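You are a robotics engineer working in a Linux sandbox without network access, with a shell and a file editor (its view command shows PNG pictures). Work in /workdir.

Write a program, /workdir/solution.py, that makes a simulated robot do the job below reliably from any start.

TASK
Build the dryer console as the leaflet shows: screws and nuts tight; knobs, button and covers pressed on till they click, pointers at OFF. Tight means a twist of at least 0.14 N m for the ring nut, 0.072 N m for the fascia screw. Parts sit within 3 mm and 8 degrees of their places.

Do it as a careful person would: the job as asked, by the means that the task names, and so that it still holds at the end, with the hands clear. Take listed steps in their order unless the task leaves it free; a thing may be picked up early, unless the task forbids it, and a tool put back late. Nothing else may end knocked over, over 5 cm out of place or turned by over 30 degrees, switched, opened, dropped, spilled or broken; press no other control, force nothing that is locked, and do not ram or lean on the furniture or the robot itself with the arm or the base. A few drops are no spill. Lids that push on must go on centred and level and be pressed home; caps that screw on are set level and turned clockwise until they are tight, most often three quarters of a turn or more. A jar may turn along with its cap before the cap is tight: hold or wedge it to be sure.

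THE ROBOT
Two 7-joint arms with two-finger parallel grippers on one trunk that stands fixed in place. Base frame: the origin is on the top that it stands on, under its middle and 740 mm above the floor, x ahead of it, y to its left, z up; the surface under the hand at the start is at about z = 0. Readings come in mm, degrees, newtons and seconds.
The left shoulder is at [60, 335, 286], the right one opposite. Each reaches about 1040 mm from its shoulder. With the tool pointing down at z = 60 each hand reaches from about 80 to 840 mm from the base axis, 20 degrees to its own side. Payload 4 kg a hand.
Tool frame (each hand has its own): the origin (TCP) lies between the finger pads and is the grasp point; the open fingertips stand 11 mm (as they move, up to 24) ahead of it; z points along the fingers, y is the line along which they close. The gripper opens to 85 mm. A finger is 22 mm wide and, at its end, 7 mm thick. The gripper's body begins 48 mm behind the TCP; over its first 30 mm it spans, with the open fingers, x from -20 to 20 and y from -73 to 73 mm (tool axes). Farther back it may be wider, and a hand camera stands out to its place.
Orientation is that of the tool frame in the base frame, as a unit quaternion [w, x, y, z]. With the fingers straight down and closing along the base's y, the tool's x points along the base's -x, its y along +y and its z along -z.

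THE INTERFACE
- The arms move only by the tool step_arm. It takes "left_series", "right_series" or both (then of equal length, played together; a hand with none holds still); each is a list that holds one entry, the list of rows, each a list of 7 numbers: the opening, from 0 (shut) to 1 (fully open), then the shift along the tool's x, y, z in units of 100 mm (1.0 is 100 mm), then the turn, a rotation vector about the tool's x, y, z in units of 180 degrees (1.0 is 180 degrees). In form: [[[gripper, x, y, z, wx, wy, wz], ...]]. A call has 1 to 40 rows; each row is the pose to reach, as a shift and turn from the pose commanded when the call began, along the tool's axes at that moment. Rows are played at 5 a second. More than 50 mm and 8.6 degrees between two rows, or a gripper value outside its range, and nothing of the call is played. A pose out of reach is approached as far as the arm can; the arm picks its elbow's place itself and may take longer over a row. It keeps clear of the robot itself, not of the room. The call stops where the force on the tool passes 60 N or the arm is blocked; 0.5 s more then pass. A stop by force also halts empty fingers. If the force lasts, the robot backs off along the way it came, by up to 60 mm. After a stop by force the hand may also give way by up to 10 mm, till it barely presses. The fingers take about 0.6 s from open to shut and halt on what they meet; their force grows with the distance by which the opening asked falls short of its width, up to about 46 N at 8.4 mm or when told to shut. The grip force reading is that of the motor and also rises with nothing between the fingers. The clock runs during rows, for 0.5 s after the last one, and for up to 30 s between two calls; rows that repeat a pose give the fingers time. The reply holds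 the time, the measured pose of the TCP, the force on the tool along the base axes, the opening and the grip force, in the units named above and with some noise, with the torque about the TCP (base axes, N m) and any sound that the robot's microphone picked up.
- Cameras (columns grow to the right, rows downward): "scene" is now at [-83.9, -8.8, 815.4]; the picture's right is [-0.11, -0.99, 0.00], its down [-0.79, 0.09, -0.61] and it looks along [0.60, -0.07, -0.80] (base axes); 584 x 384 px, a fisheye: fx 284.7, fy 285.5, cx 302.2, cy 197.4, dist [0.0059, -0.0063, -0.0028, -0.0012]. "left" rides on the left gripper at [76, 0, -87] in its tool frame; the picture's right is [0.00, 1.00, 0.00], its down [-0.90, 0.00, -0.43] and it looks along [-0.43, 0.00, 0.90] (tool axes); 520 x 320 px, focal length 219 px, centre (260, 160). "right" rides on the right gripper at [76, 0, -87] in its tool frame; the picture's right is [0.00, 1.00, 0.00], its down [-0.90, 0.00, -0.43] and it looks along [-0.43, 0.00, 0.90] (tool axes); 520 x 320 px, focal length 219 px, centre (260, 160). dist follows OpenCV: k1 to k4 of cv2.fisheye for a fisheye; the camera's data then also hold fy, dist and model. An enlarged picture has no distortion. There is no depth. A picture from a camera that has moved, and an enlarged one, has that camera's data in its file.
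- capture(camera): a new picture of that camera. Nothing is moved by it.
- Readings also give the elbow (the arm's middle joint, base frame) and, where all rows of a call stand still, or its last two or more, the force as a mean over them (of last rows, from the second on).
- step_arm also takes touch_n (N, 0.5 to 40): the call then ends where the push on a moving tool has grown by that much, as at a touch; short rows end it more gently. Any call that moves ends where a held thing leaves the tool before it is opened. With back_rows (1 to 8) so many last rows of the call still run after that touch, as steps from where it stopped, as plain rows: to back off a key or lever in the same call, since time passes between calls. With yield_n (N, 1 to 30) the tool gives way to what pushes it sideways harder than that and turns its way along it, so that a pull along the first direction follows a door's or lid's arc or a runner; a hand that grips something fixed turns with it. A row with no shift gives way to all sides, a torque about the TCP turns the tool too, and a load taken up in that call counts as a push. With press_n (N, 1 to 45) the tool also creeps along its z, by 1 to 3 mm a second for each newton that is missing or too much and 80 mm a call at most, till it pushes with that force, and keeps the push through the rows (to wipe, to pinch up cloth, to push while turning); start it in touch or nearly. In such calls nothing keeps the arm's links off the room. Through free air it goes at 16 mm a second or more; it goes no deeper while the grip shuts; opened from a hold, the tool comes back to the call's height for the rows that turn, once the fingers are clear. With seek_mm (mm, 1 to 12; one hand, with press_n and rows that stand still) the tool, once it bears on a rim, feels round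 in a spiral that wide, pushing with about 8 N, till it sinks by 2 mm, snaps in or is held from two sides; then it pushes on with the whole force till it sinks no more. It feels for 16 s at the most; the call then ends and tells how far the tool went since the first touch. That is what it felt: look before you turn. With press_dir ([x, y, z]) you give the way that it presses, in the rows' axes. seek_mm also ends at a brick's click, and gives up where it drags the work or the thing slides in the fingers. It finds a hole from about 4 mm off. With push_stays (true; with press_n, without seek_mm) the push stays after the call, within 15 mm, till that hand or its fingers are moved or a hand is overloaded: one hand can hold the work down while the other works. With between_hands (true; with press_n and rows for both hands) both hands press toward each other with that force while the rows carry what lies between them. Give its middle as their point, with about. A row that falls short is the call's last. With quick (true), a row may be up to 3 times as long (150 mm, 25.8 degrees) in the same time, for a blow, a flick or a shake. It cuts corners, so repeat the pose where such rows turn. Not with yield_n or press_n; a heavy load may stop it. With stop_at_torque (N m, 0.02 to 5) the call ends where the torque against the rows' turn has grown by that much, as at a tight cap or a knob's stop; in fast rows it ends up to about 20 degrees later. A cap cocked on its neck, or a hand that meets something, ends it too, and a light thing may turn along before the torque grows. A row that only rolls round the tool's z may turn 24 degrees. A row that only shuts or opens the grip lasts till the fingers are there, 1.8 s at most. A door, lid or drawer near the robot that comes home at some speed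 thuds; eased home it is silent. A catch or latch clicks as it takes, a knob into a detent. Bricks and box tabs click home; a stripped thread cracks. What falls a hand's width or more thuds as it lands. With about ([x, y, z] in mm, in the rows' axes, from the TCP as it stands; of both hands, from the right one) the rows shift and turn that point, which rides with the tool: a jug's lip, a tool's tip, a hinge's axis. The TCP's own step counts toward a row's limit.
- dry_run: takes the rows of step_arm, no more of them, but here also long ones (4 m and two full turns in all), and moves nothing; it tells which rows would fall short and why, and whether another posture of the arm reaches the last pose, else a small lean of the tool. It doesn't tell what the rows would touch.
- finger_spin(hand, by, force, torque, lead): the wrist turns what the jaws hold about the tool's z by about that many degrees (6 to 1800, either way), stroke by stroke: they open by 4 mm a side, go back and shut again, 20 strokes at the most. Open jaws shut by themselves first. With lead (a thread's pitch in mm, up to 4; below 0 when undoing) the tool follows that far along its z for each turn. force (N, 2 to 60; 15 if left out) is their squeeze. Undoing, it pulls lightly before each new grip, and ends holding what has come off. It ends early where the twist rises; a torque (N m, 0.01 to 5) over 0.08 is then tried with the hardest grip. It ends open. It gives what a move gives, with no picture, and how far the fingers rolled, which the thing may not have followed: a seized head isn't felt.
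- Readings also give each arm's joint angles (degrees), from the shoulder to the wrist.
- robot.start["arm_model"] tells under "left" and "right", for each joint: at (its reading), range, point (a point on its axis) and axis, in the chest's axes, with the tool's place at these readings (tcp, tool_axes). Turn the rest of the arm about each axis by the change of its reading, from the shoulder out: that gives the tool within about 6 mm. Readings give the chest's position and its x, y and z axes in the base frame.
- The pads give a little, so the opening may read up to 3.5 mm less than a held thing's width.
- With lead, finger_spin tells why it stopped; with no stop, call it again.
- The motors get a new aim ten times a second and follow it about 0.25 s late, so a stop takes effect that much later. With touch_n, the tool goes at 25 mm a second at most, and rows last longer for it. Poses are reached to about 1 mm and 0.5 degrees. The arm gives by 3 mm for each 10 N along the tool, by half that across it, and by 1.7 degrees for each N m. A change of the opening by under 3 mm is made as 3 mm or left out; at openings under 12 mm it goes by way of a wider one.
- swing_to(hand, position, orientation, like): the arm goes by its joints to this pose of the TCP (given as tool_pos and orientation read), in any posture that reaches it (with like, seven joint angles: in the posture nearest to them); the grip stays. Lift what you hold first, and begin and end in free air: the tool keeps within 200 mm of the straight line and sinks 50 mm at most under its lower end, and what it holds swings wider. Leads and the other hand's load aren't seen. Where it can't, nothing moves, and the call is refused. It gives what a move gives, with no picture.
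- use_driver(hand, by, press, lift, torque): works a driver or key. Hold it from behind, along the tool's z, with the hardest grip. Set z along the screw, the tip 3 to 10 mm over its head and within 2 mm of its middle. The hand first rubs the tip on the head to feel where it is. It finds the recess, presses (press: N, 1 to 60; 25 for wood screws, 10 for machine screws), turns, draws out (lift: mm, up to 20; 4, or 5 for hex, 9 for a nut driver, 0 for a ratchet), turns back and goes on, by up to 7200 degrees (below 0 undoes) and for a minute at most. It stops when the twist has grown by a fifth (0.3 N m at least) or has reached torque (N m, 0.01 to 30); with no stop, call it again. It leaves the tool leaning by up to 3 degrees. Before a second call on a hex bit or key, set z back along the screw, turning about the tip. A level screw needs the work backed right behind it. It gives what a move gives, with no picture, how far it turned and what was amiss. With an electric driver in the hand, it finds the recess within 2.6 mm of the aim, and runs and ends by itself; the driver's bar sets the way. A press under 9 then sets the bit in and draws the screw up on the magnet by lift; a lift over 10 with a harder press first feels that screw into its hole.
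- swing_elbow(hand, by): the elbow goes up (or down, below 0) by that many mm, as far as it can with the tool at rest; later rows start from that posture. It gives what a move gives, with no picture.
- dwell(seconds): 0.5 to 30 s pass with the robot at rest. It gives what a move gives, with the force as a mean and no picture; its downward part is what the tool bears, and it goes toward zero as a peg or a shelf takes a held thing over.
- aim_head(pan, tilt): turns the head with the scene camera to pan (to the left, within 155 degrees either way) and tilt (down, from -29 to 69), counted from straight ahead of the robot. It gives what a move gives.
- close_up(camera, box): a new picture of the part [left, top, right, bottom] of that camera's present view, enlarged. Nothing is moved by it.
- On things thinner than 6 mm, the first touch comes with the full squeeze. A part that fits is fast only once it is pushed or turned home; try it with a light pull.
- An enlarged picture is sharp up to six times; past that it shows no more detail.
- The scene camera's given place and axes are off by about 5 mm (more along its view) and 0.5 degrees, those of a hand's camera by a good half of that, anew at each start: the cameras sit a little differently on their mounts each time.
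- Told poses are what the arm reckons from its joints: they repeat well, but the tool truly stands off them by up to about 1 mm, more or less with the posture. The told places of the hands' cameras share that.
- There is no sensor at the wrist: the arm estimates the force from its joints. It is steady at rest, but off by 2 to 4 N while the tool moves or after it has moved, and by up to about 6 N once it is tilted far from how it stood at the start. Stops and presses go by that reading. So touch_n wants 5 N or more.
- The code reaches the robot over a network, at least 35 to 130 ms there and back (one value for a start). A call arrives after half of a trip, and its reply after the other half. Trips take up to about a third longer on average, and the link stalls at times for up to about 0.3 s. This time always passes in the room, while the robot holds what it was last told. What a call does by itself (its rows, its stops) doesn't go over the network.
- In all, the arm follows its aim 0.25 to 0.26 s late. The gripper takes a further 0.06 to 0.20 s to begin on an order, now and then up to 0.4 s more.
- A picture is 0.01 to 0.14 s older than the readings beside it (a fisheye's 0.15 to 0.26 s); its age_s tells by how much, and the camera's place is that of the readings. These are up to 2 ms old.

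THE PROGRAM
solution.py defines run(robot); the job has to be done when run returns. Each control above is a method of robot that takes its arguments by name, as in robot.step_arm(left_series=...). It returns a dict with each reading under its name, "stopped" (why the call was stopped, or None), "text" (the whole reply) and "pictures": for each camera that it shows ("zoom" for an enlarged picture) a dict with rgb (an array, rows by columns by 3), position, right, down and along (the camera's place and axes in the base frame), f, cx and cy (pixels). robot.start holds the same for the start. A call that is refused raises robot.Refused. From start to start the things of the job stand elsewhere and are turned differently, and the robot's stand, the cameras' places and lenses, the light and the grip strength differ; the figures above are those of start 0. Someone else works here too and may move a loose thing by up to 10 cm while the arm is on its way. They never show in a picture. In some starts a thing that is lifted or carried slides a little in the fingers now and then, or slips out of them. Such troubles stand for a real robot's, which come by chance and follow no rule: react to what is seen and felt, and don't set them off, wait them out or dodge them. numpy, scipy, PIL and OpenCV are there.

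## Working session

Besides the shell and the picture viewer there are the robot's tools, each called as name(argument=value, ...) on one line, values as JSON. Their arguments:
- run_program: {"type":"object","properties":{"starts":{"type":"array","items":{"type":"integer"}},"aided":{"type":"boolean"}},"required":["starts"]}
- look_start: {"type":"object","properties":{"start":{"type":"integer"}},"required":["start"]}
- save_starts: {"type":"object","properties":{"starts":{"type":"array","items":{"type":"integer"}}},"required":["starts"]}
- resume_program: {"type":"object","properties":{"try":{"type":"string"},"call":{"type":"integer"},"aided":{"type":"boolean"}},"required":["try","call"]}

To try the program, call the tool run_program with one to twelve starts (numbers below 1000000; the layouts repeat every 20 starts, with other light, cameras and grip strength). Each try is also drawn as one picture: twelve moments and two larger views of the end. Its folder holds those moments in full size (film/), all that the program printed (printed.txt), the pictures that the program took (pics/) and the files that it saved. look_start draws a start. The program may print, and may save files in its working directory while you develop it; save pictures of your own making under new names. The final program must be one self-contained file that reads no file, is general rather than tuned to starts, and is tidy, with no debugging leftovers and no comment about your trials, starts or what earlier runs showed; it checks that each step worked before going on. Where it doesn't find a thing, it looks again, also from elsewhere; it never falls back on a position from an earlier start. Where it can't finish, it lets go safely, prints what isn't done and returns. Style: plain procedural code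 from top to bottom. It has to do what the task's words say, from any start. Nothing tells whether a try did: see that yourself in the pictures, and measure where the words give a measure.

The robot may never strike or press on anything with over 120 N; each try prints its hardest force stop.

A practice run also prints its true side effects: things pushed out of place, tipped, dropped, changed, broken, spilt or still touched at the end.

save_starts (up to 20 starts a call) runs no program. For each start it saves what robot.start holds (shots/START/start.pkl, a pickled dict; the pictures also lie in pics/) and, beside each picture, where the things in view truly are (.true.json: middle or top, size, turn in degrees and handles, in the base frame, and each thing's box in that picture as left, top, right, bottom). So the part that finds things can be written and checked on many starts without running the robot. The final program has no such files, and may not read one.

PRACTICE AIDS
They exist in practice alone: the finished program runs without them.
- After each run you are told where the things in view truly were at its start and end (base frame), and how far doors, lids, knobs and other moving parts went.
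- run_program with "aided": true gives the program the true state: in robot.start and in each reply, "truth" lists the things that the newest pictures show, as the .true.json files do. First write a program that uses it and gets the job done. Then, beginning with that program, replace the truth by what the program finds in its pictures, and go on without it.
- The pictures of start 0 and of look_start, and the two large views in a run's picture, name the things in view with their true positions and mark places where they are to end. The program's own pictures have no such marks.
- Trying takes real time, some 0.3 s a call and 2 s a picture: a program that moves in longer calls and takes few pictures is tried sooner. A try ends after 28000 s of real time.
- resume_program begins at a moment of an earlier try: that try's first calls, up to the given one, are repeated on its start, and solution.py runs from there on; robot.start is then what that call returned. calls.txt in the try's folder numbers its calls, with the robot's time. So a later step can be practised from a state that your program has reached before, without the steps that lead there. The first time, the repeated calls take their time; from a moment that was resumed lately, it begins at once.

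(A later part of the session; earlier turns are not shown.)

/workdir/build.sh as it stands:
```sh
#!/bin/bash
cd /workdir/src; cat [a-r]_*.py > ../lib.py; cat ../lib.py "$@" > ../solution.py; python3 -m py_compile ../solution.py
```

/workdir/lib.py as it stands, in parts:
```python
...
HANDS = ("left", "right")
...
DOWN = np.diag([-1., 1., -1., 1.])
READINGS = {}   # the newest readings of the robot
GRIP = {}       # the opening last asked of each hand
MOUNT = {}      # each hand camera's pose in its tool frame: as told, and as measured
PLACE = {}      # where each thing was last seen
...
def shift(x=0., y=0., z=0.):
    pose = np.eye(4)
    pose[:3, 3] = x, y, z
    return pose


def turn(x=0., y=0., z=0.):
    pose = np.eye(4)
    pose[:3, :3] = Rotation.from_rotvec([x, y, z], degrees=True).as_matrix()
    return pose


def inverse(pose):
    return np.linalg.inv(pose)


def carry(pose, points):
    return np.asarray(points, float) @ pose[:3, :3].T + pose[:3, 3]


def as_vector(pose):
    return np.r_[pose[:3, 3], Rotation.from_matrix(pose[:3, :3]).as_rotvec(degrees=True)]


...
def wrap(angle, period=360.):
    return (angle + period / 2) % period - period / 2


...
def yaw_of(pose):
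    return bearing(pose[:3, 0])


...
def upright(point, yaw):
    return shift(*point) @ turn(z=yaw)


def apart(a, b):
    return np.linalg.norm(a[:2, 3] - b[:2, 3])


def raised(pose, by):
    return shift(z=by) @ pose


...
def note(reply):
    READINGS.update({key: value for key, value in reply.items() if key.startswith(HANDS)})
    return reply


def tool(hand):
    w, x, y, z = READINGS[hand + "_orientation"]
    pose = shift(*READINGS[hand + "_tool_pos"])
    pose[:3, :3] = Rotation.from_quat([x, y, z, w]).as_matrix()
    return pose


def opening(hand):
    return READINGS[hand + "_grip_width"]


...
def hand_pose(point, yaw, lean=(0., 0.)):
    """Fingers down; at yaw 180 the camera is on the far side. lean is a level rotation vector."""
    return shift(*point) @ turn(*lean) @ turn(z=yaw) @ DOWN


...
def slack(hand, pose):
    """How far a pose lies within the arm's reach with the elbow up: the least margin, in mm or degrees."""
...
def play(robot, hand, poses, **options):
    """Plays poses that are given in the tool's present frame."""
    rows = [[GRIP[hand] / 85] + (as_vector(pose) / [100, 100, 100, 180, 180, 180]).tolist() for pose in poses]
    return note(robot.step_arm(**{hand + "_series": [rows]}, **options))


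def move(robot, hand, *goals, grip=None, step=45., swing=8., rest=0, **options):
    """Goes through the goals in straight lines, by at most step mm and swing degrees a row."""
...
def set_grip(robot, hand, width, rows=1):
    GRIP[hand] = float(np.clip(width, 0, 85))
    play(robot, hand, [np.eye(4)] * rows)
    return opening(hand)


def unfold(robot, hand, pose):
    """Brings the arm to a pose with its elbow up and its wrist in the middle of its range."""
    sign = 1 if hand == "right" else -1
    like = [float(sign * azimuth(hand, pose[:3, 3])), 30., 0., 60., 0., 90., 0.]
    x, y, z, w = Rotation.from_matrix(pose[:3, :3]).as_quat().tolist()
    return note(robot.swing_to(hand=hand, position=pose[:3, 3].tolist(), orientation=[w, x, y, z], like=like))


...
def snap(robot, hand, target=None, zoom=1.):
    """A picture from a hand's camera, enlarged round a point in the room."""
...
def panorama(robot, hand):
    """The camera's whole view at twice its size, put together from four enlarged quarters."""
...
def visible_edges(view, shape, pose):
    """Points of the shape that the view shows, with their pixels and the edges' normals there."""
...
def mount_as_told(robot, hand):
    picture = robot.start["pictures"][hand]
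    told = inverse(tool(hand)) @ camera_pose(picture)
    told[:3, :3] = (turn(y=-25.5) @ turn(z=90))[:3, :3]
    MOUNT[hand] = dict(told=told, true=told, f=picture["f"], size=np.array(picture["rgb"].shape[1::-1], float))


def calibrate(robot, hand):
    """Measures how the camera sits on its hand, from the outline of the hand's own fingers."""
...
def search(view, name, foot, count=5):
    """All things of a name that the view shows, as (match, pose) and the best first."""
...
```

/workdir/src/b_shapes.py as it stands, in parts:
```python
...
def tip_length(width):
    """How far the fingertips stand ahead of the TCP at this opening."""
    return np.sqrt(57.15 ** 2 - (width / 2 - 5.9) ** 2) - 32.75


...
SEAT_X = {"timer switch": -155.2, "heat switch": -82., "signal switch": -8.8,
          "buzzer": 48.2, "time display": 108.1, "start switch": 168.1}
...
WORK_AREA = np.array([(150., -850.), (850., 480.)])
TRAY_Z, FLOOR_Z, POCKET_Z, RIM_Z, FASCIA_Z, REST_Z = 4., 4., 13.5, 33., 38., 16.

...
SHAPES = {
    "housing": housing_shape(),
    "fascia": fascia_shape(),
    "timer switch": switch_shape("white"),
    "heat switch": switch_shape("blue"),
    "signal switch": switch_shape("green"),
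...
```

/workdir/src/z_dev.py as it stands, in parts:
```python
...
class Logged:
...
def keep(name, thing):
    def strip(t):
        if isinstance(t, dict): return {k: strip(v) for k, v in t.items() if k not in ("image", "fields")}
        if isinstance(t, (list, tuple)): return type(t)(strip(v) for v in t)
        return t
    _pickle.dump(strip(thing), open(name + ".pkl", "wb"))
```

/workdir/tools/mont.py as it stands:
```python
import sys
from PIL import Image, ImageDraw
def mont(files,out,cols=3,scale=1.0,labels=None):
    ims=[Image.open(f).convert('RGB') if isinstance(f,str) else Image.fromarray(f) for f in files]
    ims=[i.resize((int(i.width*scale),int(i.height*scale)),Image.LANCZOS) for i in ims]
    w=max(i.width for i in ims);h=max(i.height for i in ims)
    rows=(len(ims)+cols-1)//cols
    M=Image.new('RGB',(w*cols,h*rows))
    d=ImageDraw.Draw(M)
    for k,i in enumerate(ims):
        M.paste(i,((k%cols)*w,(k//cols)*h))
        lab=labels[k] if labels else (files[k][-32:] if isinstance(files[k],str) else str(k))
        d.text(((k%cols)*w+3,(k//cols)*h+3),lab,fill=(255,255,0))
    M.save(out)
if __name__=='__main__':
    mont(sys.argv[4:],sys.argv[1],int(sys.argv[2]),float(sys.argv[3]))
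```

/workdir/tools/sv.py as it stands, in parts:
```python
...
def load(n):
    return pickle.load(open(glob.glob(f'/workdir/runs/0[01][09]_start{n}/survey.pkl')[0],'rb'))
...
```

View /workdir/view/a.png

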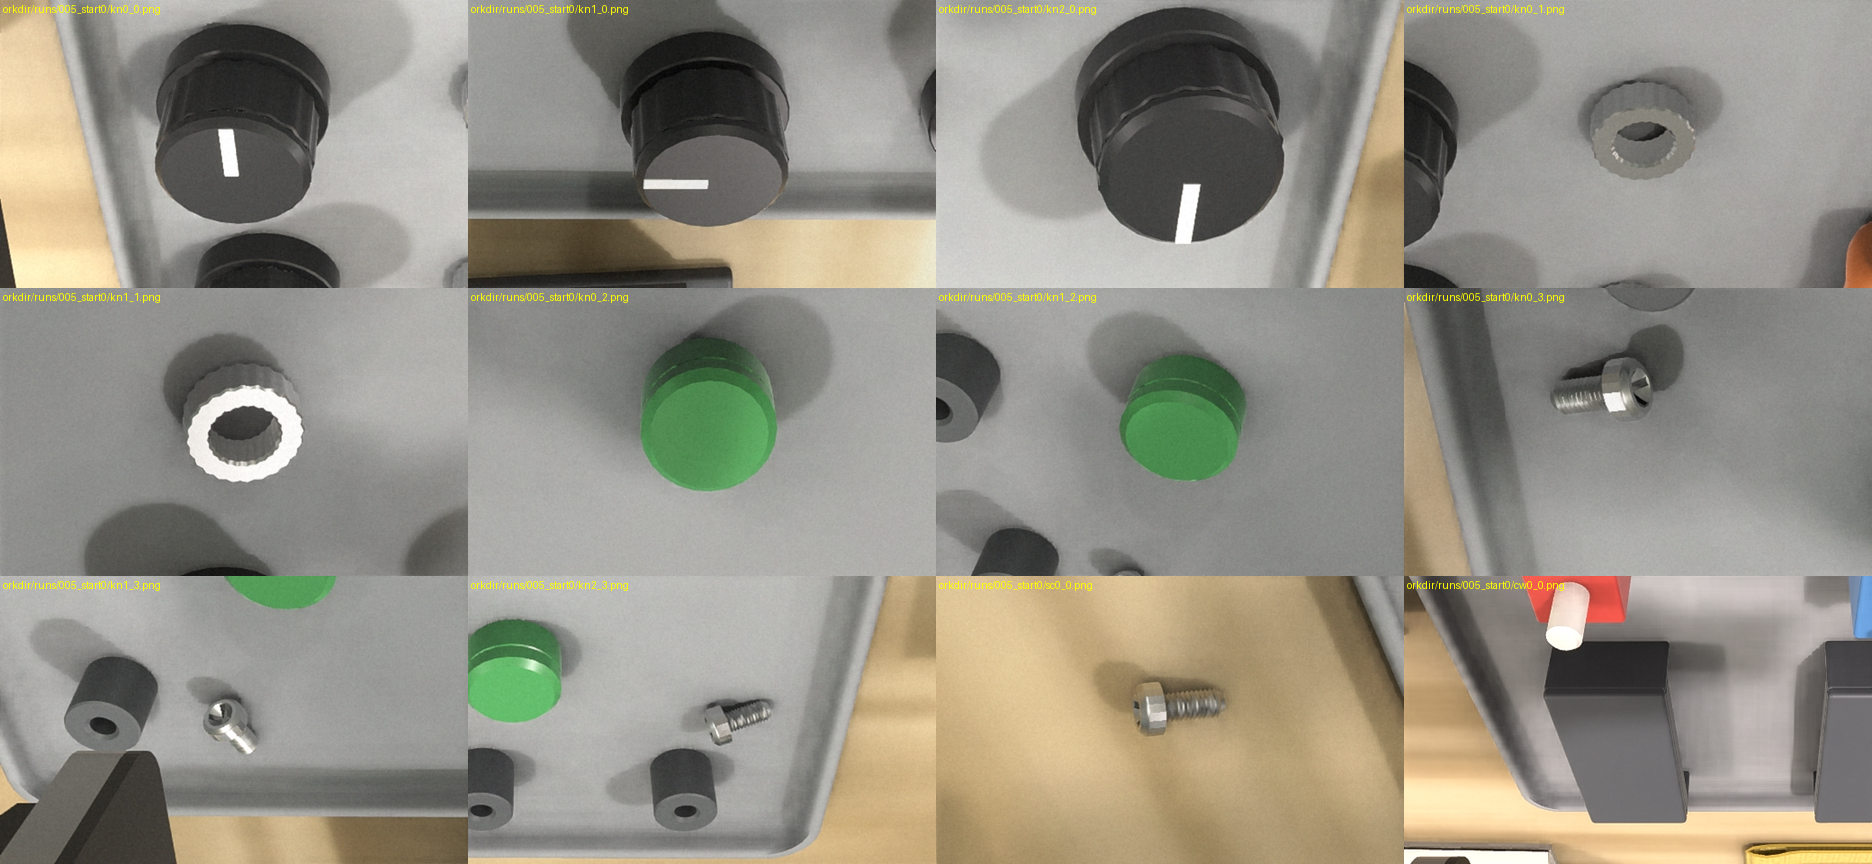

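```bash
cd /workdir && cat > src/g_handle.py <<'EOF'


# ---------------------------------------------------------------- handling parts

CARRY_Z = 110.
FITTED = []     # (name, pose in the housing's frame) of the parts that are in place


def travel(robot, hand, goal, grip=None, height=CARRY_Z):
    """Goes to a pose by way of a height that clears the work."""
    here = tool(hand)
    if apart(here, goal) < 12:
        return move(robot, hand, goal, grip=grip)
    ways = [raised(pose, height - pose[2, 3]) for pose in (here, goal) if pose[2, 3] < height - 1]
    return move(robot, hand, *ways, goal, grip=grip)


def settle(robot, hand, goal):
    """Goes to a nearby pose and makes up for what the arm falls short."""
    for attempt in range(3):
        reply = move(robot, hand, goal, step=20.)
        error = as_vector(inverse(goal) @ tool(hand))
        if reply["stopped"] or (np.linalg.norm(error[:3]) < .2 and np.linalg.norm(error[3:]) < .12):
            break
    return reply


def grasp_pose(part, height, width, yaw):
    """The tool over a part, its fingertips at that height on it when they are shut on that width."""
    return part @ shift(z=height + tip_length(width)) @ turn(z=yaw) @ DOWN


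def fit_held(view, name, held):
    """The pose of a held part in the tool frame; it may have slid or swung between the pads."""
    axes = held[:3, :3].T ** 2
    sigma = np.sqrt(np.r_[axes @ np.square([1.5, .15, 1.5]), axes @ np.square([.3, 2., .3])])
    pose, quality = fit(view, SHAPES[name], view["tool"] @ held, sigma)
    return inverse(view["tool"]) @ pose, quality


def fit_housing(view):
    view["covers"] += [(PLACE["housing"] @ seat, SHAPES[name]) for name, seat in FITTED]
    return fit(view, SHAPES["housing"], PLACE["housing"], [1.5, 1.5, .7, .2, .1, .3])
EOF
cat >> src/z_dev.py <<'EOF'
np.set_printoptions(precision=2, suppress=True, linewidth=170)
_LOG = open("log.txt", "a") if "__file__" not in globals() or "solution" in str(globals().get("__file__")) else None
def say(*a):
    print(*a, file=_LOG, flush=True)
_NAMES = {id(s): n for n, s in SHAPES.items()}
_fit0, _count = fit, [0]
def fit(view, shape, prior, sigma):
    pose, q = _fit0(view, shape, prior, sigma)
    if view["f"] > 450 or view.get("show"):
        if "tag" not in view:
            _count[0] += 1; view["tag"] = f"v{_count[0]:03d}"; view["drawn"] = view["rgb"].copy(); view["fits"] = []
        name = _NAMES.get(id(shape), "?")
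        say("   fit", view["tag"], name, f"q={q:.2f}", "pose", as_vector(pose), "d", as_vector(inverse(prior) @ pose))
        for p in visible_edges(view, shape, pose)[1]:
            cv2.circle(view["drawn"], tuple(int(x) for x in ((p - .5) * 16).round()), 8, (255, 0, 0), -1, cv2.LINE_AA, 4)
        cv2.imwrite(view["tag"] + ".jpg", view["drawn"][..., ::-1])
        view["fits"].append((name, prior, pose))
        keep(view["tag"], {k: v for k, v in view.items() if k != "drawn"})
    return pose, q
EOF
cat > src/t_1.py <<'EOF'
GR={"timer switch":(34,15,17),"heat switch":(34,15,17),"signal switch":(34,15,17),"buzzer":(22,13,13),"time display":(44,15,17),"start switch":(22,16,17)}
def run(robot):
    robot=Logged(robot); note(robot.start)
    for h in HANDS:
        GRIP[h]=85.; mount_as_told(robot,h)
    unfold(robot,'left',hand_pose((500,330,280),180,(0,-10)))
    calibrate(robot,'left')
    unfold(robot,'right',hand_pose((520,-330,310),180,(0,-10)))
    calibrate(robot,'right'); set_grip(robot,'right',85)
    v=panorama(robot,'right')
    PLACE['housing']=search(v,'housing',0.,2)[0][1]; PLACE['fascia']=search(v,'fascia',16.,2)[0][1]
    move(robot,'right',hand_pose((580,-540,230),180,(0,-10)))
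    v=panorama(robot,'right')
    for name in SEAT_X: PLACE[name]=search(v,name,4.,3)[0][1]
    hand='right'
    for name in SEAT_X:
        w,h,_=GR[name]; part=PLACE[name]
        if name in('buzzer','start switch'):
            per=SHAPES[name]['period']
            part=upright(part[:3,3],90+wrap(yaw_of(part)-90,per) if per else 90)
        part=upright([*part[:2,3],4.],yaw_of(part))
        g=grasp_pose(part,h,w,90)
        travel(robot,hand,raised(g,45),grip=w+16)
        v=snap(robot,hand,carry(part,[0,0,25]),3.)
        part,q=fit(v,SHAPES[name],part,[2,2,1.,.2,.2,2 if SHAPES[name]['period'] else .01])
        part=upright([*part[:2,3],4.],yaw_of(part))
        g=grasp_pose(part,h,w,90)
        move(robot,hand,raised(g,22)); move(robot,hand,g,touch_n=10)
        say('width',set_grip(robot,hand,0))
        held=inverse(tool(hand))@part; held[1,3]=0
        seat=shift(SEAT_X[name],0,FLOOR_Z)
        goal=PLACE['housing']@seat@inverse(held)
        travel(robot,hand,raised(goal,40),height=125)
        v=snap(robot,hand,carry(PLACE['housing']@seat,[0,0,35]),1.8)
        held,q=fit_held(v,name,held); v['covers'].append((v['tool']@held,SHAPES[name]))
        H,q=fit_housing(v); PLACE['housing']=H
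        goal=H@seat@inverse(held)
        settle(robot,hand,raised(goal,12.5))
        r=move(robot,hand,raised(goal,-2),touch_n=8)
        say('depth',as_vector(inverse(goal)@tool(hand)),r['text'][-200:] if name=='timer switch' else '')
        set_grip(robot,hand,w+8,2)
        move(robot,hand,raised(tool(hand),45))
        v=snap(robot,hand,carry(H@seat,[0,0,25]),1.8)
        v['covers'].append((H@seat,SHAPES[name]))
        H,q=fit_housing(v); PLACE['housing']=H
        v['covers']=[c for c in v['covers'] if c[1] is not SHAPES[name]]+[(H,SHAPES['housing'])]
        p,q=fit(v,SHAPES[name],H@seat,[1.5,1.5,2,1,1,1])
        FITTED.append((name,seat))
    keep('state',(MOUNT,PLACE,FITTED))
EOF
./build.sh z_dev.py t_1.py
```

```text
(no output)
```

run_program(starts=[0])

```text
start 0: the program ran to its end; ended at 136 s after 102 calls; force stops 0; side effects: none; picture: runs/011_start0/film.png
truly, at the start (base frame, mm): console housing middle [508.0, -134.0, 17.0], turned 99.0 degrees; timer switch middle [632.0, -508.0, 32.0], turned 96.0 degrees; heat switch middle [560.0, -515.0, 32.0], turned 96.0 degrees; signal switch middle [704.0, -500.0, 32.0], turned 96.0 degrees; buzzer middle [697.0, -415.0, 17.0], turned 96.0 degrees; time display middle [623.0, -423.0, 21.0], turned 96.0 degrees; start switch middle [554.0, -431.0, 26.0], turned 96.0 degrees; console fascia middle [673.0, -126.0, 19.0], turned 93.0 degrees; ring nut middle [628.0, 233.0, 8.0], turned 95.0 degrees; control knob middle [632.0, 177.0, 17.0], turned 95.0 degrees; ring nut middle [562.0, 228.0, 8.0], turned 95.0 degrees; control knob middle [566.0, 171.0, 17.0], turned 95.0 degrees; ring nut middle [496.0, 223.0, 8.0], turned 95.0 degrees; control knob middle [501.0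, 166.0, 17.0], turned 95.0 degrees; start button middle [412.0, 203.0, 11.0], turned 38.0 degrees; fascia screw middle [304.0, 197.0, 4.0], turned -21.0 degrees
truly, at the end (base frame, mm): console housing middle [508.0, -134.0, 17.0], turned 99.0 degrees; timer switch middle [529.0, -287.0, 33.0], turned 100.0 degrees; heat switch middle [518.0, -216.0, 33.0], turned 99.0 degrees; signal switch middle [506.0, -143.0, 33.0], turned 99.0 degrees; buzzer middle [500.0, -87.0, 18.0], turned 116.0 degrees; time display middle [487.0, -28.0, 22.0], turned 99.0 degrees; start switch middle [481.0, 32.0, 27.0], turned 99.0 degrees; console fascia middle [673.0, -126.0, 19.0], turned 93.0 degrees; ring nut middle [628.0, 233.0, 8.0], turned 95.0 degrees; control knob middle [632.0, 177.0, 17.0], turned 95.0 degrees; ring nut middle [562.0, 228.0, 8.0], turned 95.0 degrees; control knob middle [566.0, 171.0, 17.0], turned 95.0 degrees; ring nut middle [496.0, 223.0, 8.0], turned 95.0 degrees; control knob middle [501.0, 166.0, 17.0], turned 95.0 degrees; start button middle [412.0, 203.0, 11.0], turned 38.0 degrees; fascia screw middle [304.0, 197.0, 4.0], turned -21.0 degrees
```

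```bash
cd /workdir && cat > tools/lg.sh <<'EOF'
#!/bin/bash
# lg.sh run  : short log
sed -E 's/ rt=[0-9]+//; s/ j \[[^]]*\]//; s/step_arm //; s/ +/ /g' $(ls -d /workdir/runs/$1*|head -1)/log.txt | grep -v close_up | cut -c1-${2:-190}
EOF
chmod +x tools/lg.sh; tools/lg.sh 011 | sed -n '8,42p'; tools/lg.sh 011 | grep -E "fit|depth|width" | tail -n +8; tail -1 runs/011_start0/log.txt | cut -c1-40; cd runs/011_start0; python3 ../../tools/mont.py ../../view/a.png 4 .9 v001.jpg v002.jpg v003.jpg v010.jpg v011.jpg v012.jpg v013.jpg v014.jpg v015.jpg v016.jpg v017.jpg v018.jpg
```

```text
 fit v001 timer switch q=0.73 pose [ 635.4 -506.42 5.11 0.08 0.06 96.27] d [-0.48 0.33 1.11 0.09 -0.02 0.2 ]
21 t=39.9 r 1 [636.2, -506.1, 64.8] F [-0.2, -0.9, 0.0] w 50.1 0.1 
22 t=41.3 r 1 {'touch_n': 10} [634.9, -506.5, 41.2] F [0.8, -0.4, -1.7] w 50.1 0.1 
23 t=43.2 r 1 [635.0, -506.4, 42.0] F [1.1, -0.6, -1.4] w 33.9 45.3 
width 33.9
24 t=46.3 r 9 [532.5, -285.9, 83.8] F [0.1, -0.3, 1.0] w 33.9 45.3 
26 t=47.5 r 2 [531.2, -285.6, 54.5] F [1.0, -1.5, -1.2] w 33.9 45.8 
27 t=48.4 r 1 [531.5, -286.7, 55.8] F [-0.2, -3.2, -1.0] w 33.9 46.4 
28 t=49.9 r 1 [530.8, -285.6, 55.7] F [0.9, -2.7, -1.2] w 33.9 46.1 
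29 t=51.0 r 1 {'touch_n': 8} [531.2, -286.3, 43.1] F [-0.4, 0.8, 5.3] w 33.9 45.8 
depth [-0.24 0.12 0.11 0.02 -0.45 -0.27] right joints allow a turn about the tool's z of: [230.0, -230.0]
chest position: [-0.0, -0.1, 285.8]
chest axes: [[1.0, 0.0, 0.0001], [0.0, 1.0, 0.0], [-0.0001, 0.0, 1.0]]
head pan, tilt: [-6.6, 52.8]
30 t=52.6 r 2 [531.1, -286.3, 42.9] F [2.2, 1.0, 0.4] w 42.8 0.1 
31 t=53.6 r 2 [530.5, -286.4, 86.5] F [3.1, 0.4, -1.0] w 42.8 0.2 
33 t=56.1 r 8 [564.7, -514.3, 86.7] F [0.3, 0.2, -1.2] w 49.6 0.1 
 fit v002 heat switch q=0.72 pose [ 563.83 -514.03 4.52 0.06 0.01 96.19] d [-0.12 0.25 0.52 0.04 -0.03 0.46]
35 t=57.0 r 1 [563.7, -513.3, 64.2] F [-0.7, -1.7, 0.3] w 49.6 0.1 
36 t=58.5 r 1 {'touch_n': 10} [564.0, -513.8, 42.2] F [-0.1, -2.4, 1.6] w 49.6 0.1 
37 t=59.6 r 1 [564.0, -514.4, 43.5] F [0.0, -2.1, -0.7] w 33.9 45.5 
width 33.9
38 t=62.3 r 10 [520.1, -212.5, 83.7] F [0.2, 1.0, -1.6] w 33.9 45.8 
40 t=63.5 r 2 [520.3, -214.6, 57.8] F [-0.2, -0.1, -0.4] w 33.9 45.9 
41 t=64.3 r 1 [521.3, -213.7, 57.9] F [-0.1, 0.4, -0.4] w 33.9 45.5 
42 t=65.0 r 1 [520.8, -213.6, 57.6] F [0.1, -0.3, 0.3] w 33.9 45.8 
43 t=66.5 r 1 {'touch_n': 8} [519.9, -214.3, 44.7] F [-0.5, -1.4, 1.0] w 33.9 45.9 STOP stopped in row 1 (right hand): the force on the tool changed by as much as was asked; the 
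depth [-0.86 0.45 0.14 -0.24 -0.18 -0.03] 
44 t=67.7 r 2 [520.0, -214.3, 44.7] F [0.2, -1.2, 0.8] w 42.8 0.0 
45 t=68.6 r 2 [520.0, -213.7, 89.8] F [1.0, -0.5, 0.2] w 42.8 0.1 
47 t=72.1 r 10 [707.6, -497.6, 89.2] F [2.3, -0.3, -1.0] w 49.6 0.1 
 fit v003 signal switch q=0.70 pose [ 706.99 -498.01 4.55 0. 0.02 96.08] d [-0.17 0.48 0.55 0.02 0.01 -0.57]
49 t=73.8 r 1 [706.7, -498.5, 63.5] F [1.9, -1.4, 0.3] w 49.6 0.0 
50 t=75.2 r 1 {'touch_n': 10} [706.7, -497.9, 41.5] F [0.0, -1.1, -1.1] w 49.6 0.0 
51 t=76.3 r 1 [707.2, -497.8, 41.9] F [0.5, -1.2, -1.9] w 33.9 46.2 
width 33.9
depth [-0.66 0.15 -0. -0.05 -0.44 -0.02] 
 fit v004 buzzer q=0.92 pose [ 697.08 -413.29 4.02 0.07 0.07 90. ] d [-0.96 1.2 0.02 0.09 -0. -0. ]
width 21.6
depth [-0.6 0.19 -6.54 -0.09 0.04 -0.12] 
 fit v005 time display q=0.90 pose [ 625.75 -421.46 4.21 -0.07 -0.06 96.37] d [ 0.64 0.56 0.21 -0.08 0.02 0.17]
width 44.0
depth [ 1.01 -0.38 -1.66 0.11 0.09 0.28] 
 fit v006 start switch q=0.74 pose [ 554.28 -429.44 4.58 0.06 0.04 96.53] d [-0.9 0.14 0.58 0.07 -0.02 -0.3 ]
width 22.1
depth [ 0.47 -0.46 -8.7 0.28 0.02 -0.4 ] 
102 close_up r {'box': [113.0, 77.0, 402Traceback (most recent call last):
  File "/workdir/runs/011_start0/../../tools/mont.py", line 16, in <module>
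    mont(sys.argv[4:],sys.argv[1],int(sys.argv[2]),float(sys.argv[3]))
    ~~~~^^^^^^^^^^^^^^^^^^^^^^^^^^^^^^^^^^^^^^^^^^^^^^^^^^^^^^^^^^^^^^
  File "/workdir/runs/011_start0/../../tools/mont.py", line 4, in mont
    ims=[Image.open(f).convert('RGB') if isinstance(f,str) else Image.fromarray(f) for f in files]
         ~~~~~~~~~~^^^
    fp = builtins.open(filename, "rb")
FileNotFoundError: [Errno 2] No such file or directory: 'v010.jpg'
```

View /workdir/view/a.png

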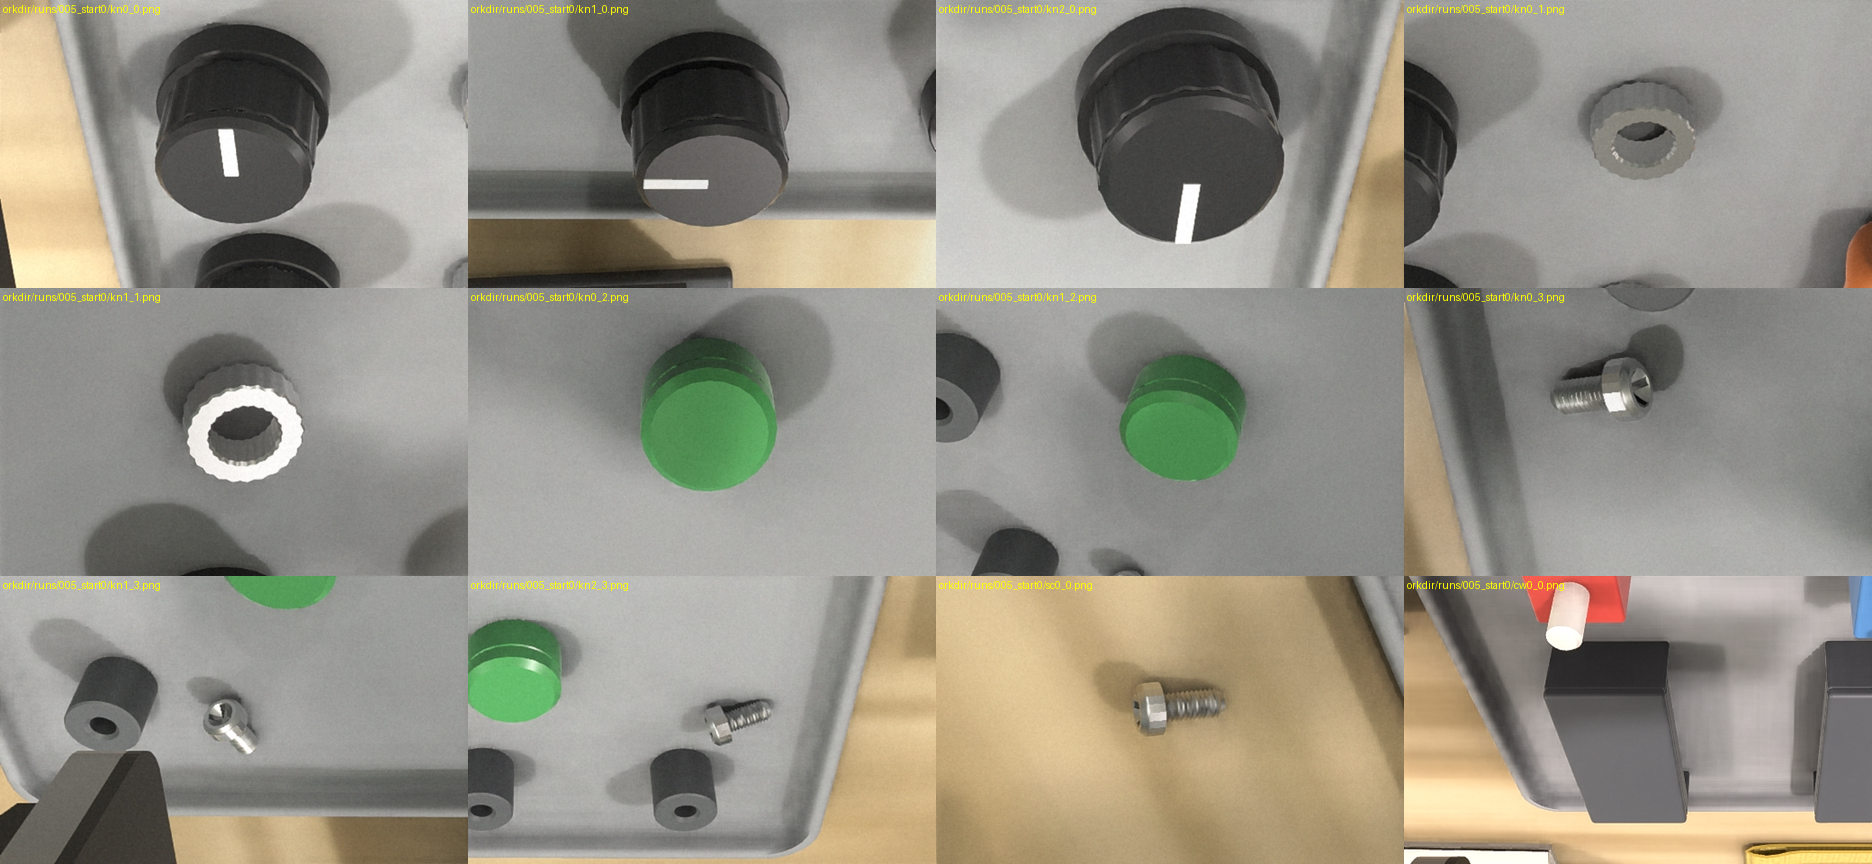

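```bash
cd /workdir && sed -i 's/if view\["f"\] > 450 or view.get("show"):/if view["rgb"].shape[1] < 600 and view["f"] > 250:/' src/z_dev.py && cat >> src/z_dev.py <<'EOF'
def restore(robot, path):
    import glob
    m, p, f = _pickle.load(open(glob.glob("/workdir/runs/" + path)[0], "rb"))
    MOUNT.update(m); PLACE.update(p); FITTED[:] = f
    note(robot.start)
    if "right_tool_pos" not in READINGS or "left_tool_pos" not in READINGS: note(robot.dwell(seconds=.5))
    for h in HANDS: GRIP[h] = float(opening(h)) if READINGS[h + "_finger_force"] < 10 else 0.
EOF
cat > src/t_2.py <<'EOF'
def run(robot):
    robot=Logged(robot); restore(robot,'011_start0/state.pkl')
    h='right'
    goal=hand_pose((520,-230,110),189)
    def err(): return as_vector(inverse(goal)@tool(h))
    move(robot,h,goal); say('E',err())
    for i in range(4): note(robot.dwell(seconds=.5)); say('E dwell',err())
    for d in ([.3,0,0],[.3,0,0],[.3,0,0],[-.3,0,0],[-.3,0,0],[-.3,0,0],[0,1,0],[0,-1,0],[0,0,1],[0,0,-1],[0,0,10],[0,0,-10],[10,0,0],[-10,0,0]):
        play(robot,h,[shift(*d)]); say('E',d,err())
        note(robot.dwell(seconds=1.)); say('E    dwell',err())
    play(robot,h,[shift(0,0,z) for z in range(2,21,2)]); say('E slow',err())
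    play(robot,h,[shift(0,0,-20)]*6); say('E rest',err())
EOF
./build.sh z_dev.py t_2.py; tools/lg.sh 011 260| grep -B5 -A2 -E "depth .*(-6.54|-8.7)"
```

```text
66 t=96.9 r 12 [501.3, -84.7, 81.8] F [2.2, -0.7, -0.7] w 21.6 46.2 
68 t=98.1 r 2 [501.5, -84.9, 55.6] F [0.4, 0.1, 1.8] w 21.6 45.4 
69 t=98.8 r 1 [500.5, -85.1, 55.4] F [-0.1, 0.7, 1.2] w 21.6 46.5 
70 t=99.6 r 1 [500.6, -85.5, 55.8] F [0.4, 0.6, 0.4] w 21.6 46.2 
71 t=100.8 r 1 {'touch_n': 8} [500.1, -85.4, 49.5] F [-0.3, -0.1, 1.3] w 21.6 45.8 STOP stopped in row 1 (right hand): the force on the tool changed by as much as was asked; the 
depth [-0.6 0.19 -6.54 -0.09 0.04 -0.12] 
72 t=102.0 r 2 [501.0, -85.4, 49.1] F [-0.2, 0.0, 1.1] w 30.5 0.1 
73 t=102.7 r 1 [500.4, -85.6, 94.3] F [3.3, -1.7, -1.7] w 30.5 0.0 
--
94 t=130.2 r 14 [481.8, 33.9, 85.9] F [1.9, -1.8, 0.1] w 22.1 46.1 
96 t=131.3 r 2 [480.6, 32.3, 57.3] F [0.9, -1.5, -0.3] w 22.1 46.1 
97 t=132.1 r 1 [479.5, 32.1, 57.0] F [0.7, -1.4, -1.1] w 22.1 46.4 
98 t=132.8 r 1 [480.6, 32.1, 57.1] F [1.6, -2.1, -1.1] w 22.1 45.4 
99 t=134.1 r 1 {'touch_n': 8} [480.4, 33.0, 53.5] F [0.0, -2.7, -1.0] w 22.1 45.6 STOP stopped in row 1 (right hand): the force on the tool changed by as much as was asked; the 
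depth [ 0.47 -0.46 -8.7 0.28 0.02 -0.4 ] 
100 t=135.2 r 2 [480.4, 33.1, 53.5] F [0.4, -2.3, -1.1] w 30.8 0.0 
101 t=136.2 r 2 [480.6, 32.6, 98.6] F [0.9, -1.4, 0.0] w 30.8 0.2 
```

resume_program(try="011_start0", call=101)

```text
start 0: the program ran to its end; ended at 181 s after 35 calls; force stops 0; side effects: none; picture: runs/012_start0/film.png
truly, at the start (base frame, mm): console housing middle [508.0, -134.0, 17.0], turned 99.0 degrees; timer switch middle [632.0, -508.0, 32.0], turned 96.0 degrees; heat switch middle [560.0, -515.0, 32.0], turned 96.0 degrees; signal switch middle [704.0, -500.0, 32.0], turned 96.0 degrees; buzzer middle [697.0, -415.0, 17.0], turned 96.0 degrees; time display middle [623.0, -423.0, 21.0], turned 96.0 degrees; start switch middle [554.0, -431.0, 26.0], turned 96.0 degrees; console fascia middle [673.0, -126.0, 19.0], turned 93.0 degrees; ring nut middle [628.0, 233.0, 8.0], turned 95.0 degrees; control knob middle [632.0, 177.0, 17.0], turned 95.0 degrees; ring nut middle [562.0, 228.0, 8.0], turned 95.0 degrees; control knob middle [566.0, 171.0, 17.0], turned 95.0 degrees; ring nut middle [496.0, 223.0, 8.0], turned 95.0 degrees; control knob middle [501.0, 166.0, 17.0], turned 95.0 degrees; start button middle [412.0, 203.0, 11.0], turned 38.0 degrees; fascia screw middle [304.0, 197.0, 4.0], turned -21.0 degrees
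truly, at the end (base frame, mm): console housing middle [508.0, -134.0, 17.0], turned 99.0 degrees; timer switch middle [529.0, -287.0, 33.0], turned 100.0 degrees; heat switch middle [518.0, -216.0, 33.0], turned 99.0 degrees; signal switch middle [506.0, -143.0, 33.0], turned 99.0 degrees; buzzer middle [500.0, -87.0, 18.0], turned 116.0 degrees; time display middle [487.0, -28.0, 22.0], turned 99.0 degrees; start switch middle [481.0, 32.0, 27.0], turned 99.0 degrees; console fascia middle [673.0, -126.0, 19.0], turned 93.0 degrees; ring nut middle [628.0, 233.0, 8.0], turned 95.0 degrees; control knob middle [632.0, 177.0, 17.0], turned 95.0 degrees; ring nut middle [562.0, 228.0, 8.0], turned 95.0 degrees; control knob middle [566.0, 171.0, 17.0], turned 95.0 degrees; ring nut middle [496.0, 223.0, 8.0], turned 95.0 degrees; control knob middle [501.0, 166.0, 17.0], turned 95.0 degrees; start button middle [412.0, 203.0, 11.0], turned 38.0 degrees; fascia screw middle [304.0, 197.0, 4.0], turned -21.0 degrees
```

```bash
cd /workdir && tools/lg.sh 012 | grep "^E"; head -3 runs/012_start0/calls.txt | cut -c1-300; tail -3 runs/012_start0/calls.txt | cut -c1-300
```

```text
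E [-0.55 -1. -0.5 -0.13 0.22 -0.06]
E dwell [-0.57 -0.9 -0.5 -0.13 0.22 -0.06]
E dwell [-0.55 -1. -0.5 -0.13 0.22 -0.06]
E dwell [-0.55 -1. -0.5 -0.13 0.22 -0.06]
E dwell [-0.55 -1. -0.5 -0.13 0.22 -0.06]
E [0.3, 0, 0] [-0.55 -1. -0.5 -0.13 0.22 -0.06]
E dwell [-0.55 -1. -0.5 -0.13 0.22 -0.06]
E [0.3, 0, 0] [-0.55 -1. -0.5 -0.13 0.22 -0.06]
E dwell [-0.55 -1. -0.5 -0.13 0.22 -0.06]
E [0.3, 0, 0] [ 0.52 -0.73 -0.4 -0.13 0.22 -0.06]
E dwell [ 0.42 -0.74 -0.4 -0.13 0.22 -0.06]
E [-0.3, 0, 0] [-1.2 -0.09 -0.1 -0.12 0.11 -0.06]
E dwell [-0.82 0.07 -0.4 -0.13 0.22 -0.06]
E [-0.3, 0, 0] [-0.82 0.07 -0.4 -0.13 0.22 -0.06]
E dwell [-0.82 0.07 -0.4 -0.13 0.22 -0.06]
E [-0.3, 0, 0] [-0.82 0.07 -0.4 -0.13 0.22 -0.06]
E dwell [-0.82 0.07 -0.4 -0.13 0.22 -0.06]
E [0, 1, 0] [-1.34 0.8 -0.3 -0.12 0.11 0.05]
E dwell [-1.23 0.72 -0.4 -0.13 0.22 -0.06]
E [0, -1, 0] [-0.9 -0.04 -0.4 -0.13 0.22 -0.06]
E dwell [-0.92 0.06 -0.4 -0.13 0.22 -0.06]
E [0, 0, 1] [-0.88 0.47 0.7 -0.12 0.11 0.05]
E dwell [-0.87 -0.24 0.7 -0.13 0.22 -0.06]
E [0, 0, -1] [-0.72 0.09 -0.1 -0.13 0.22 -0.06]
E dwell [-0.82 0.07 0. -0.13 0.22 -0.06]
E [0, 0, 10] [-0.78 -0.83 9.3 -0.13 0.22 -0.06]
E dwell [-1.02 -0.57 9.1 -0.13 0.22 -0.06]
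E [0, 0, -10] [-0.56 -0.29 -0.8 -0.13 0.22 0.05]
E dwell [-0.86 -0.34 -0.5 -0.13 0.22 -0.06]
E [10, 0, 0] [ 8.76 -0.94 -0.8 -0.12 0.11 -0.06]
E dwell [ 8.54 -0.87 -0.6 -0.13 0.22 -0.06]
E [-10, 0, 0] [-0.66 -0.31 0. -0.13 0.22 0.05]
E dwell [-0.56 -0.29 -0.2 -0.13 0.22 -0.06]
E slow [-0.86 -0.95 19.5 -0.12 0.11 -0.06]
E rest [-0.99 -0.16 -0.5 -0.13 0.22 -0.06]
1 8.1 s swing_to
2 8.2 s close_up
3 9.5 s step_arm
134 176.4 s dwell
135 179.1 s step_arm
136 180.9 s step_arm
```

```bash
cd /workdir && sed -i 's/TRAY_Z, FLOOR_Z, POCKET_Z, RIM_Z, FASCIA_Z, REST_Z = 4., 4.,/TRAY_Z, FLOOR_Z, POCKET_Z, RIM_Z, FASCIA_Z, REST_Z = 4., 5.,/' src/b_shapes.py && cat > src/t_2.py <<'EOF'
def run(robot):
    robot=Logged(robot); restore(robot,'011_start0/state.pkl')
    FITTED[:]=[(n,shift(SEAT_X[n],0,FLOOR_Z)) for n in SEAT_X]
    hand='right'; name='fascia'
    part=upright([*PLACE[name][:2,3],16.],yaw_of(PLACE[name]))
    say('slack',[slack(hand,grasp_pose(part,.7,58,y)) for y in (0,180)])
    g=grasp_pose(part,.7,58,180)
    travel(robot,hand,raised(g,50),grip=76,height=125)
    v=snap(robot,hand,carry(part,[0,0,5]),1.3)
    part,q=fit(v,SHAPES[name],part,[2,2,1.,.2,.1,.5])
    part=upright([*part[:2,3],16.],yaw_of(part))
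    g=grasp_pose(part,.7,58,180)
    move(robot,hand,raised(g,15)); move(robot,hand,g,touch_n=10)
    say('width',set_grip(robot,hand,0))
    held=inverse(tool(hand))@part; held[1,3]=0
    seat=shift(0,0,RIM_Z)
    goal=PLACE['housing']@seat@inverse(held)
    travel(robot,hand,raised(goal,36),height=105)
    for up in (14,12):
        v=snap(robot,hand,carry(tool(hand),[20,0,20]),1.2)
        held,q=fit_held(v,name,held); v['covers'].append((v['tool']@held,SHAPES[name])); say('held',as_vector(held))
        H,q=fit_housing(v); PLACE['housing']=H
        goal=H@seat@inverse(held)
        move(robot,hand,raised(goal,up),step=10)
    r=move(robot,hand,raised(goal,-2),touch_n=8)
    say('depth',as_vector(inverse(goal)@tool(hand)))
    r=play(robot,hand,[np.eye(4)]*3,press_n=10,seek_mm=2)
    say('depth',as_vector(inverse(goal)@tool(hand)))
    set_grip(robot,hand,70,2)
    move(robot,hand,raised(tool(hand),70))
    FITTED.append((name,seat))
    for x in (-170,170):
        move(robot,hand,hand_pose(carry(H,[x,0,110]),189),grip=85)
        v=snap(robot,hand,carry(H,[x,0,38]),1.5)
        H,q=fit_housing(v); PLACE['housing']=H
        v['covers']=v['covers'][:1]
        p,q=fit(v,SHAPES[name],H@seat,[1.5,1.5,2,.3,.3,.3])
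    keep('state',(MOUNT,PLACE,FITTED))
EOF
./build.sh z_dev.py t_2.py
```

```text
(no output)
```

resume_program(try="011_start0", call=101)

```text
start 0: the program ran to its end; ended at 165 s after 18 calls; force stops 0; side effects: none; picture: runs/013_start0/film.png
truly, at the start (base frame, mm): console housing middle [508.0, -134.0, 17.0], turned 99.0 degrees; timer switch middle [632.0, -508.0, 32.0], turned 96.0 degrees; heat switch middle [560.0, -515.0, 32.0], turned 96.0 degrees; signal switch middle [704.0, -500.0, 32.0], turned 96.0 degrees; buzzer middle [697.0, -415.0, 17.0], turned 96.0 degrees; time display middle [623.0, -423.0, 21.0], turned 96.0 degrees; start switch middle [554.0, -431.0, 26.0], turned 96.0 degrees; console fascia middle [673.0, -126.0, 19.0], turned 93.0 degrees; ring nut middle [628.0, 233.0, 8.0], turned 95.0 degrees; control knob middle [632.0, 177.0, 17.0], turned 95.0 degrees; ring nut middle [562.0, 228.0, 8.0], turned 95.0 degrees; control knob middle [566.0, 171.0, 17.0], turned 95.0 degrees; ring nut middle [496.0, 223.0, 8.0], turned 95.0 degrees; control knob middle [501.0, 166.0, 17.0], turned 95.0 degrees; start button middle [412.0, 203.0, 11.0], turned 38.0 degrees; fascia screw middle [304.0, 197.0, 4.0], turned -21.0 degrees
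truly, at the end (base frame, mm): console housing middle [514.0, -132.0, 17.0], turned 101.0 degrees; signal switch middle [513.0, -141.0, 33.0], turned 101.0 degrees; buzzer middle [505.0, -85.0, 18.0], turned 117.0 degrees; time display middle [491.0, -26.0, 22.0], turned 101.0 degrees; start switch middle [483.0, 33.0, 27.0], turned 101.0 degrees; console fascia middle [515.0, -131.0, 36.0], turned 101.0 degrees; ring nut middle [628.0, 233.0, 8.0], turned 95.0 degrees; control knob middle [632.0, 177.0, 17.0], turned 95.0 degrees; ring nut middle [562.0, 228.0, 8.0], turned 95.0 degrees; control knob middle [566.0, 171.0, 17.0], turned 95.0 degrees; ring nut middle [496.0, 223.0, 8.0], turned 95.0 degrees; control knob middle [501.0, 166.0, 17.0], turned 95.0 degrees; start button middle [412.0, 203.0, 11.0], turned 38.0 degrees; fascia screw middle [304.0, 197.0, 4.0], turned -21.0 degrees; fascia screw middle [397.0, 148.0, 8.0], turned -73.0 degrees; knob tray middle [503.0, 226.0, 9.0], turned 95.0 degrees
```

```bash
cd /workdir && tools/lg.sh 013 330; cd runs/013_start0; python3 ../../tools/mont.py ../../view/a.png 3 1.2 v0*.jpg; tail -2 calls.txt
```

```text
slack [np.float64(43.72225445525676), np.float64(47.71654150839677)]
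1 t=139.5 r 13 [671.6, -125.3, 86.3] F [0.6, -0.9, -1.3] w 75.9 0.2 
 fit v001 fascia q=0.87 pose [ 672.3 -125.57 16.59 0.08 -0.02 92.62] d [-0.9 0.19 0.59 0.04 -0.06 -0.05]
3 t=141.2 r 1 [672.5, -125.6, 51.4] F [0.5, -1.3, -0.8] w 75.9 0.0 
4 t=143.1 r 1 {'touch_n': 10} [671.6, -124.9, 35.6] F [0.9, -0.8, -1.8] w 75.9 0.0 
5 t=144.8 r 1 [672.2, -125.1, 36.0] F [1.2, -1.6, -1.5] w 58.0 45.5 
width 58.0
6 t=146.8 r 7 [506.5, -132.0, 90.8] F [2.1, -0.2, -1.2] w 58.0 45.5 
 fit v002 fascia q=0.85 pose [ 506.82 -132.47 71.29 -0.13 -0.63 99.1 ] d [-0.42 -0. 0.44 0.02 -0.08 -0.02]
held [ -0.9 0. 19.56 -179.82 -0.49 0.14]
 fit v002 housing q=0.00 pose [ 507.25 -132.18 0.92 -0.28 -0.57 98.99] d [ 0. 0. 0. 0. -0. -0.]
8 t=148.2 r 3 [506.5, -131.4, 66.6] F [2.6, -1.6, -2.3] w 58.0 45.6 
 fit v003 fascia q=0.85 pose [ 506.67 -131.88 47.72 -0.19 -0.44 99.1 ] d [0.44 0.01 0.3 0.04 0.14 0. ]
held [ -0.46 -0. 19.26 -179.78 -0.49 -0.08]
 fit v003 housing q=0.57 pose [ 507.06 -132.21 1.21 -0.07 -0.33 99.08] d [-0. 0.19 0.29 0.28 -0.01 0.08]
10 t=149.2 r 1 [506.8, -131.5, 66.7] F [2.7, -1.5, -2.3] w 58.0 45.6 
11 t=150.3 r 1 {'touch_n': 8} [507.3, -132.5, 53.3] F [1.8, -2.7, 5.3] w 58.0 45.4 
depth [-0.65 0.49 0.18 0.07 -0.14 0.05]
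12 t=156.1 r 3 {'press_n': 10, 'seek_mm': 2} [514.1, -129.4, 53.0] F [4.1, 3.8, 4.4] w 58.5 45.6 the right tool went since the first touch:[7.0, 3.2, 0.0]
depth [ 1.3 7.7 0.54 -0.26 0.01 -2.71]
13 t=157.7 r 2 [514.2, -129.6, 52.9] F [1.0, -1.9, -0.1] w 70.3 0.0 
14 t=158.8 r 2 [511.9, -132.4, 119.5] F [2.1, -2.5, 0.0] w 70.8 0.0 
15 t=161.8 r 12 [533.7, -300.6, 111.0] F [-1.0, -1.3, -1.2] w 85.1 0.0 
 fit v004 housing q=0.19 pose [ 504.4 -136.45 1.74 -0.09 -0.32 99.18] d [-3.77 3.3 0.55 -0. 0.02 0.11]
 fit v004 fascia q=0.13 pose [ 502. -139.37 37.81 -0.43 -0.07 98.65] d [-2.42 2.67 3.09 -0.03 0.38 -0.54]
17 t=164.9 r 8 [477.2, 30.2, 111.1] F [-0.7, -1.1, 0.1] w 85.1 0.1 
 fit v005 housing q=0.36 pose [ 511.41 -135.87 1.11 0.07 -0.11 99.21] d [-0.55 -7.02 -0.66 0.22 0.01 0.03]
 fit v005 fascia q=0.80 pose [ 514.02 -130.43 33.88 0.11 -0.57 100.95] d [ 5.01 -3.46 -0.24 -0.27 -0.29 1.74]
118 164.9 s step_arm
119 165.0 s close_up
```

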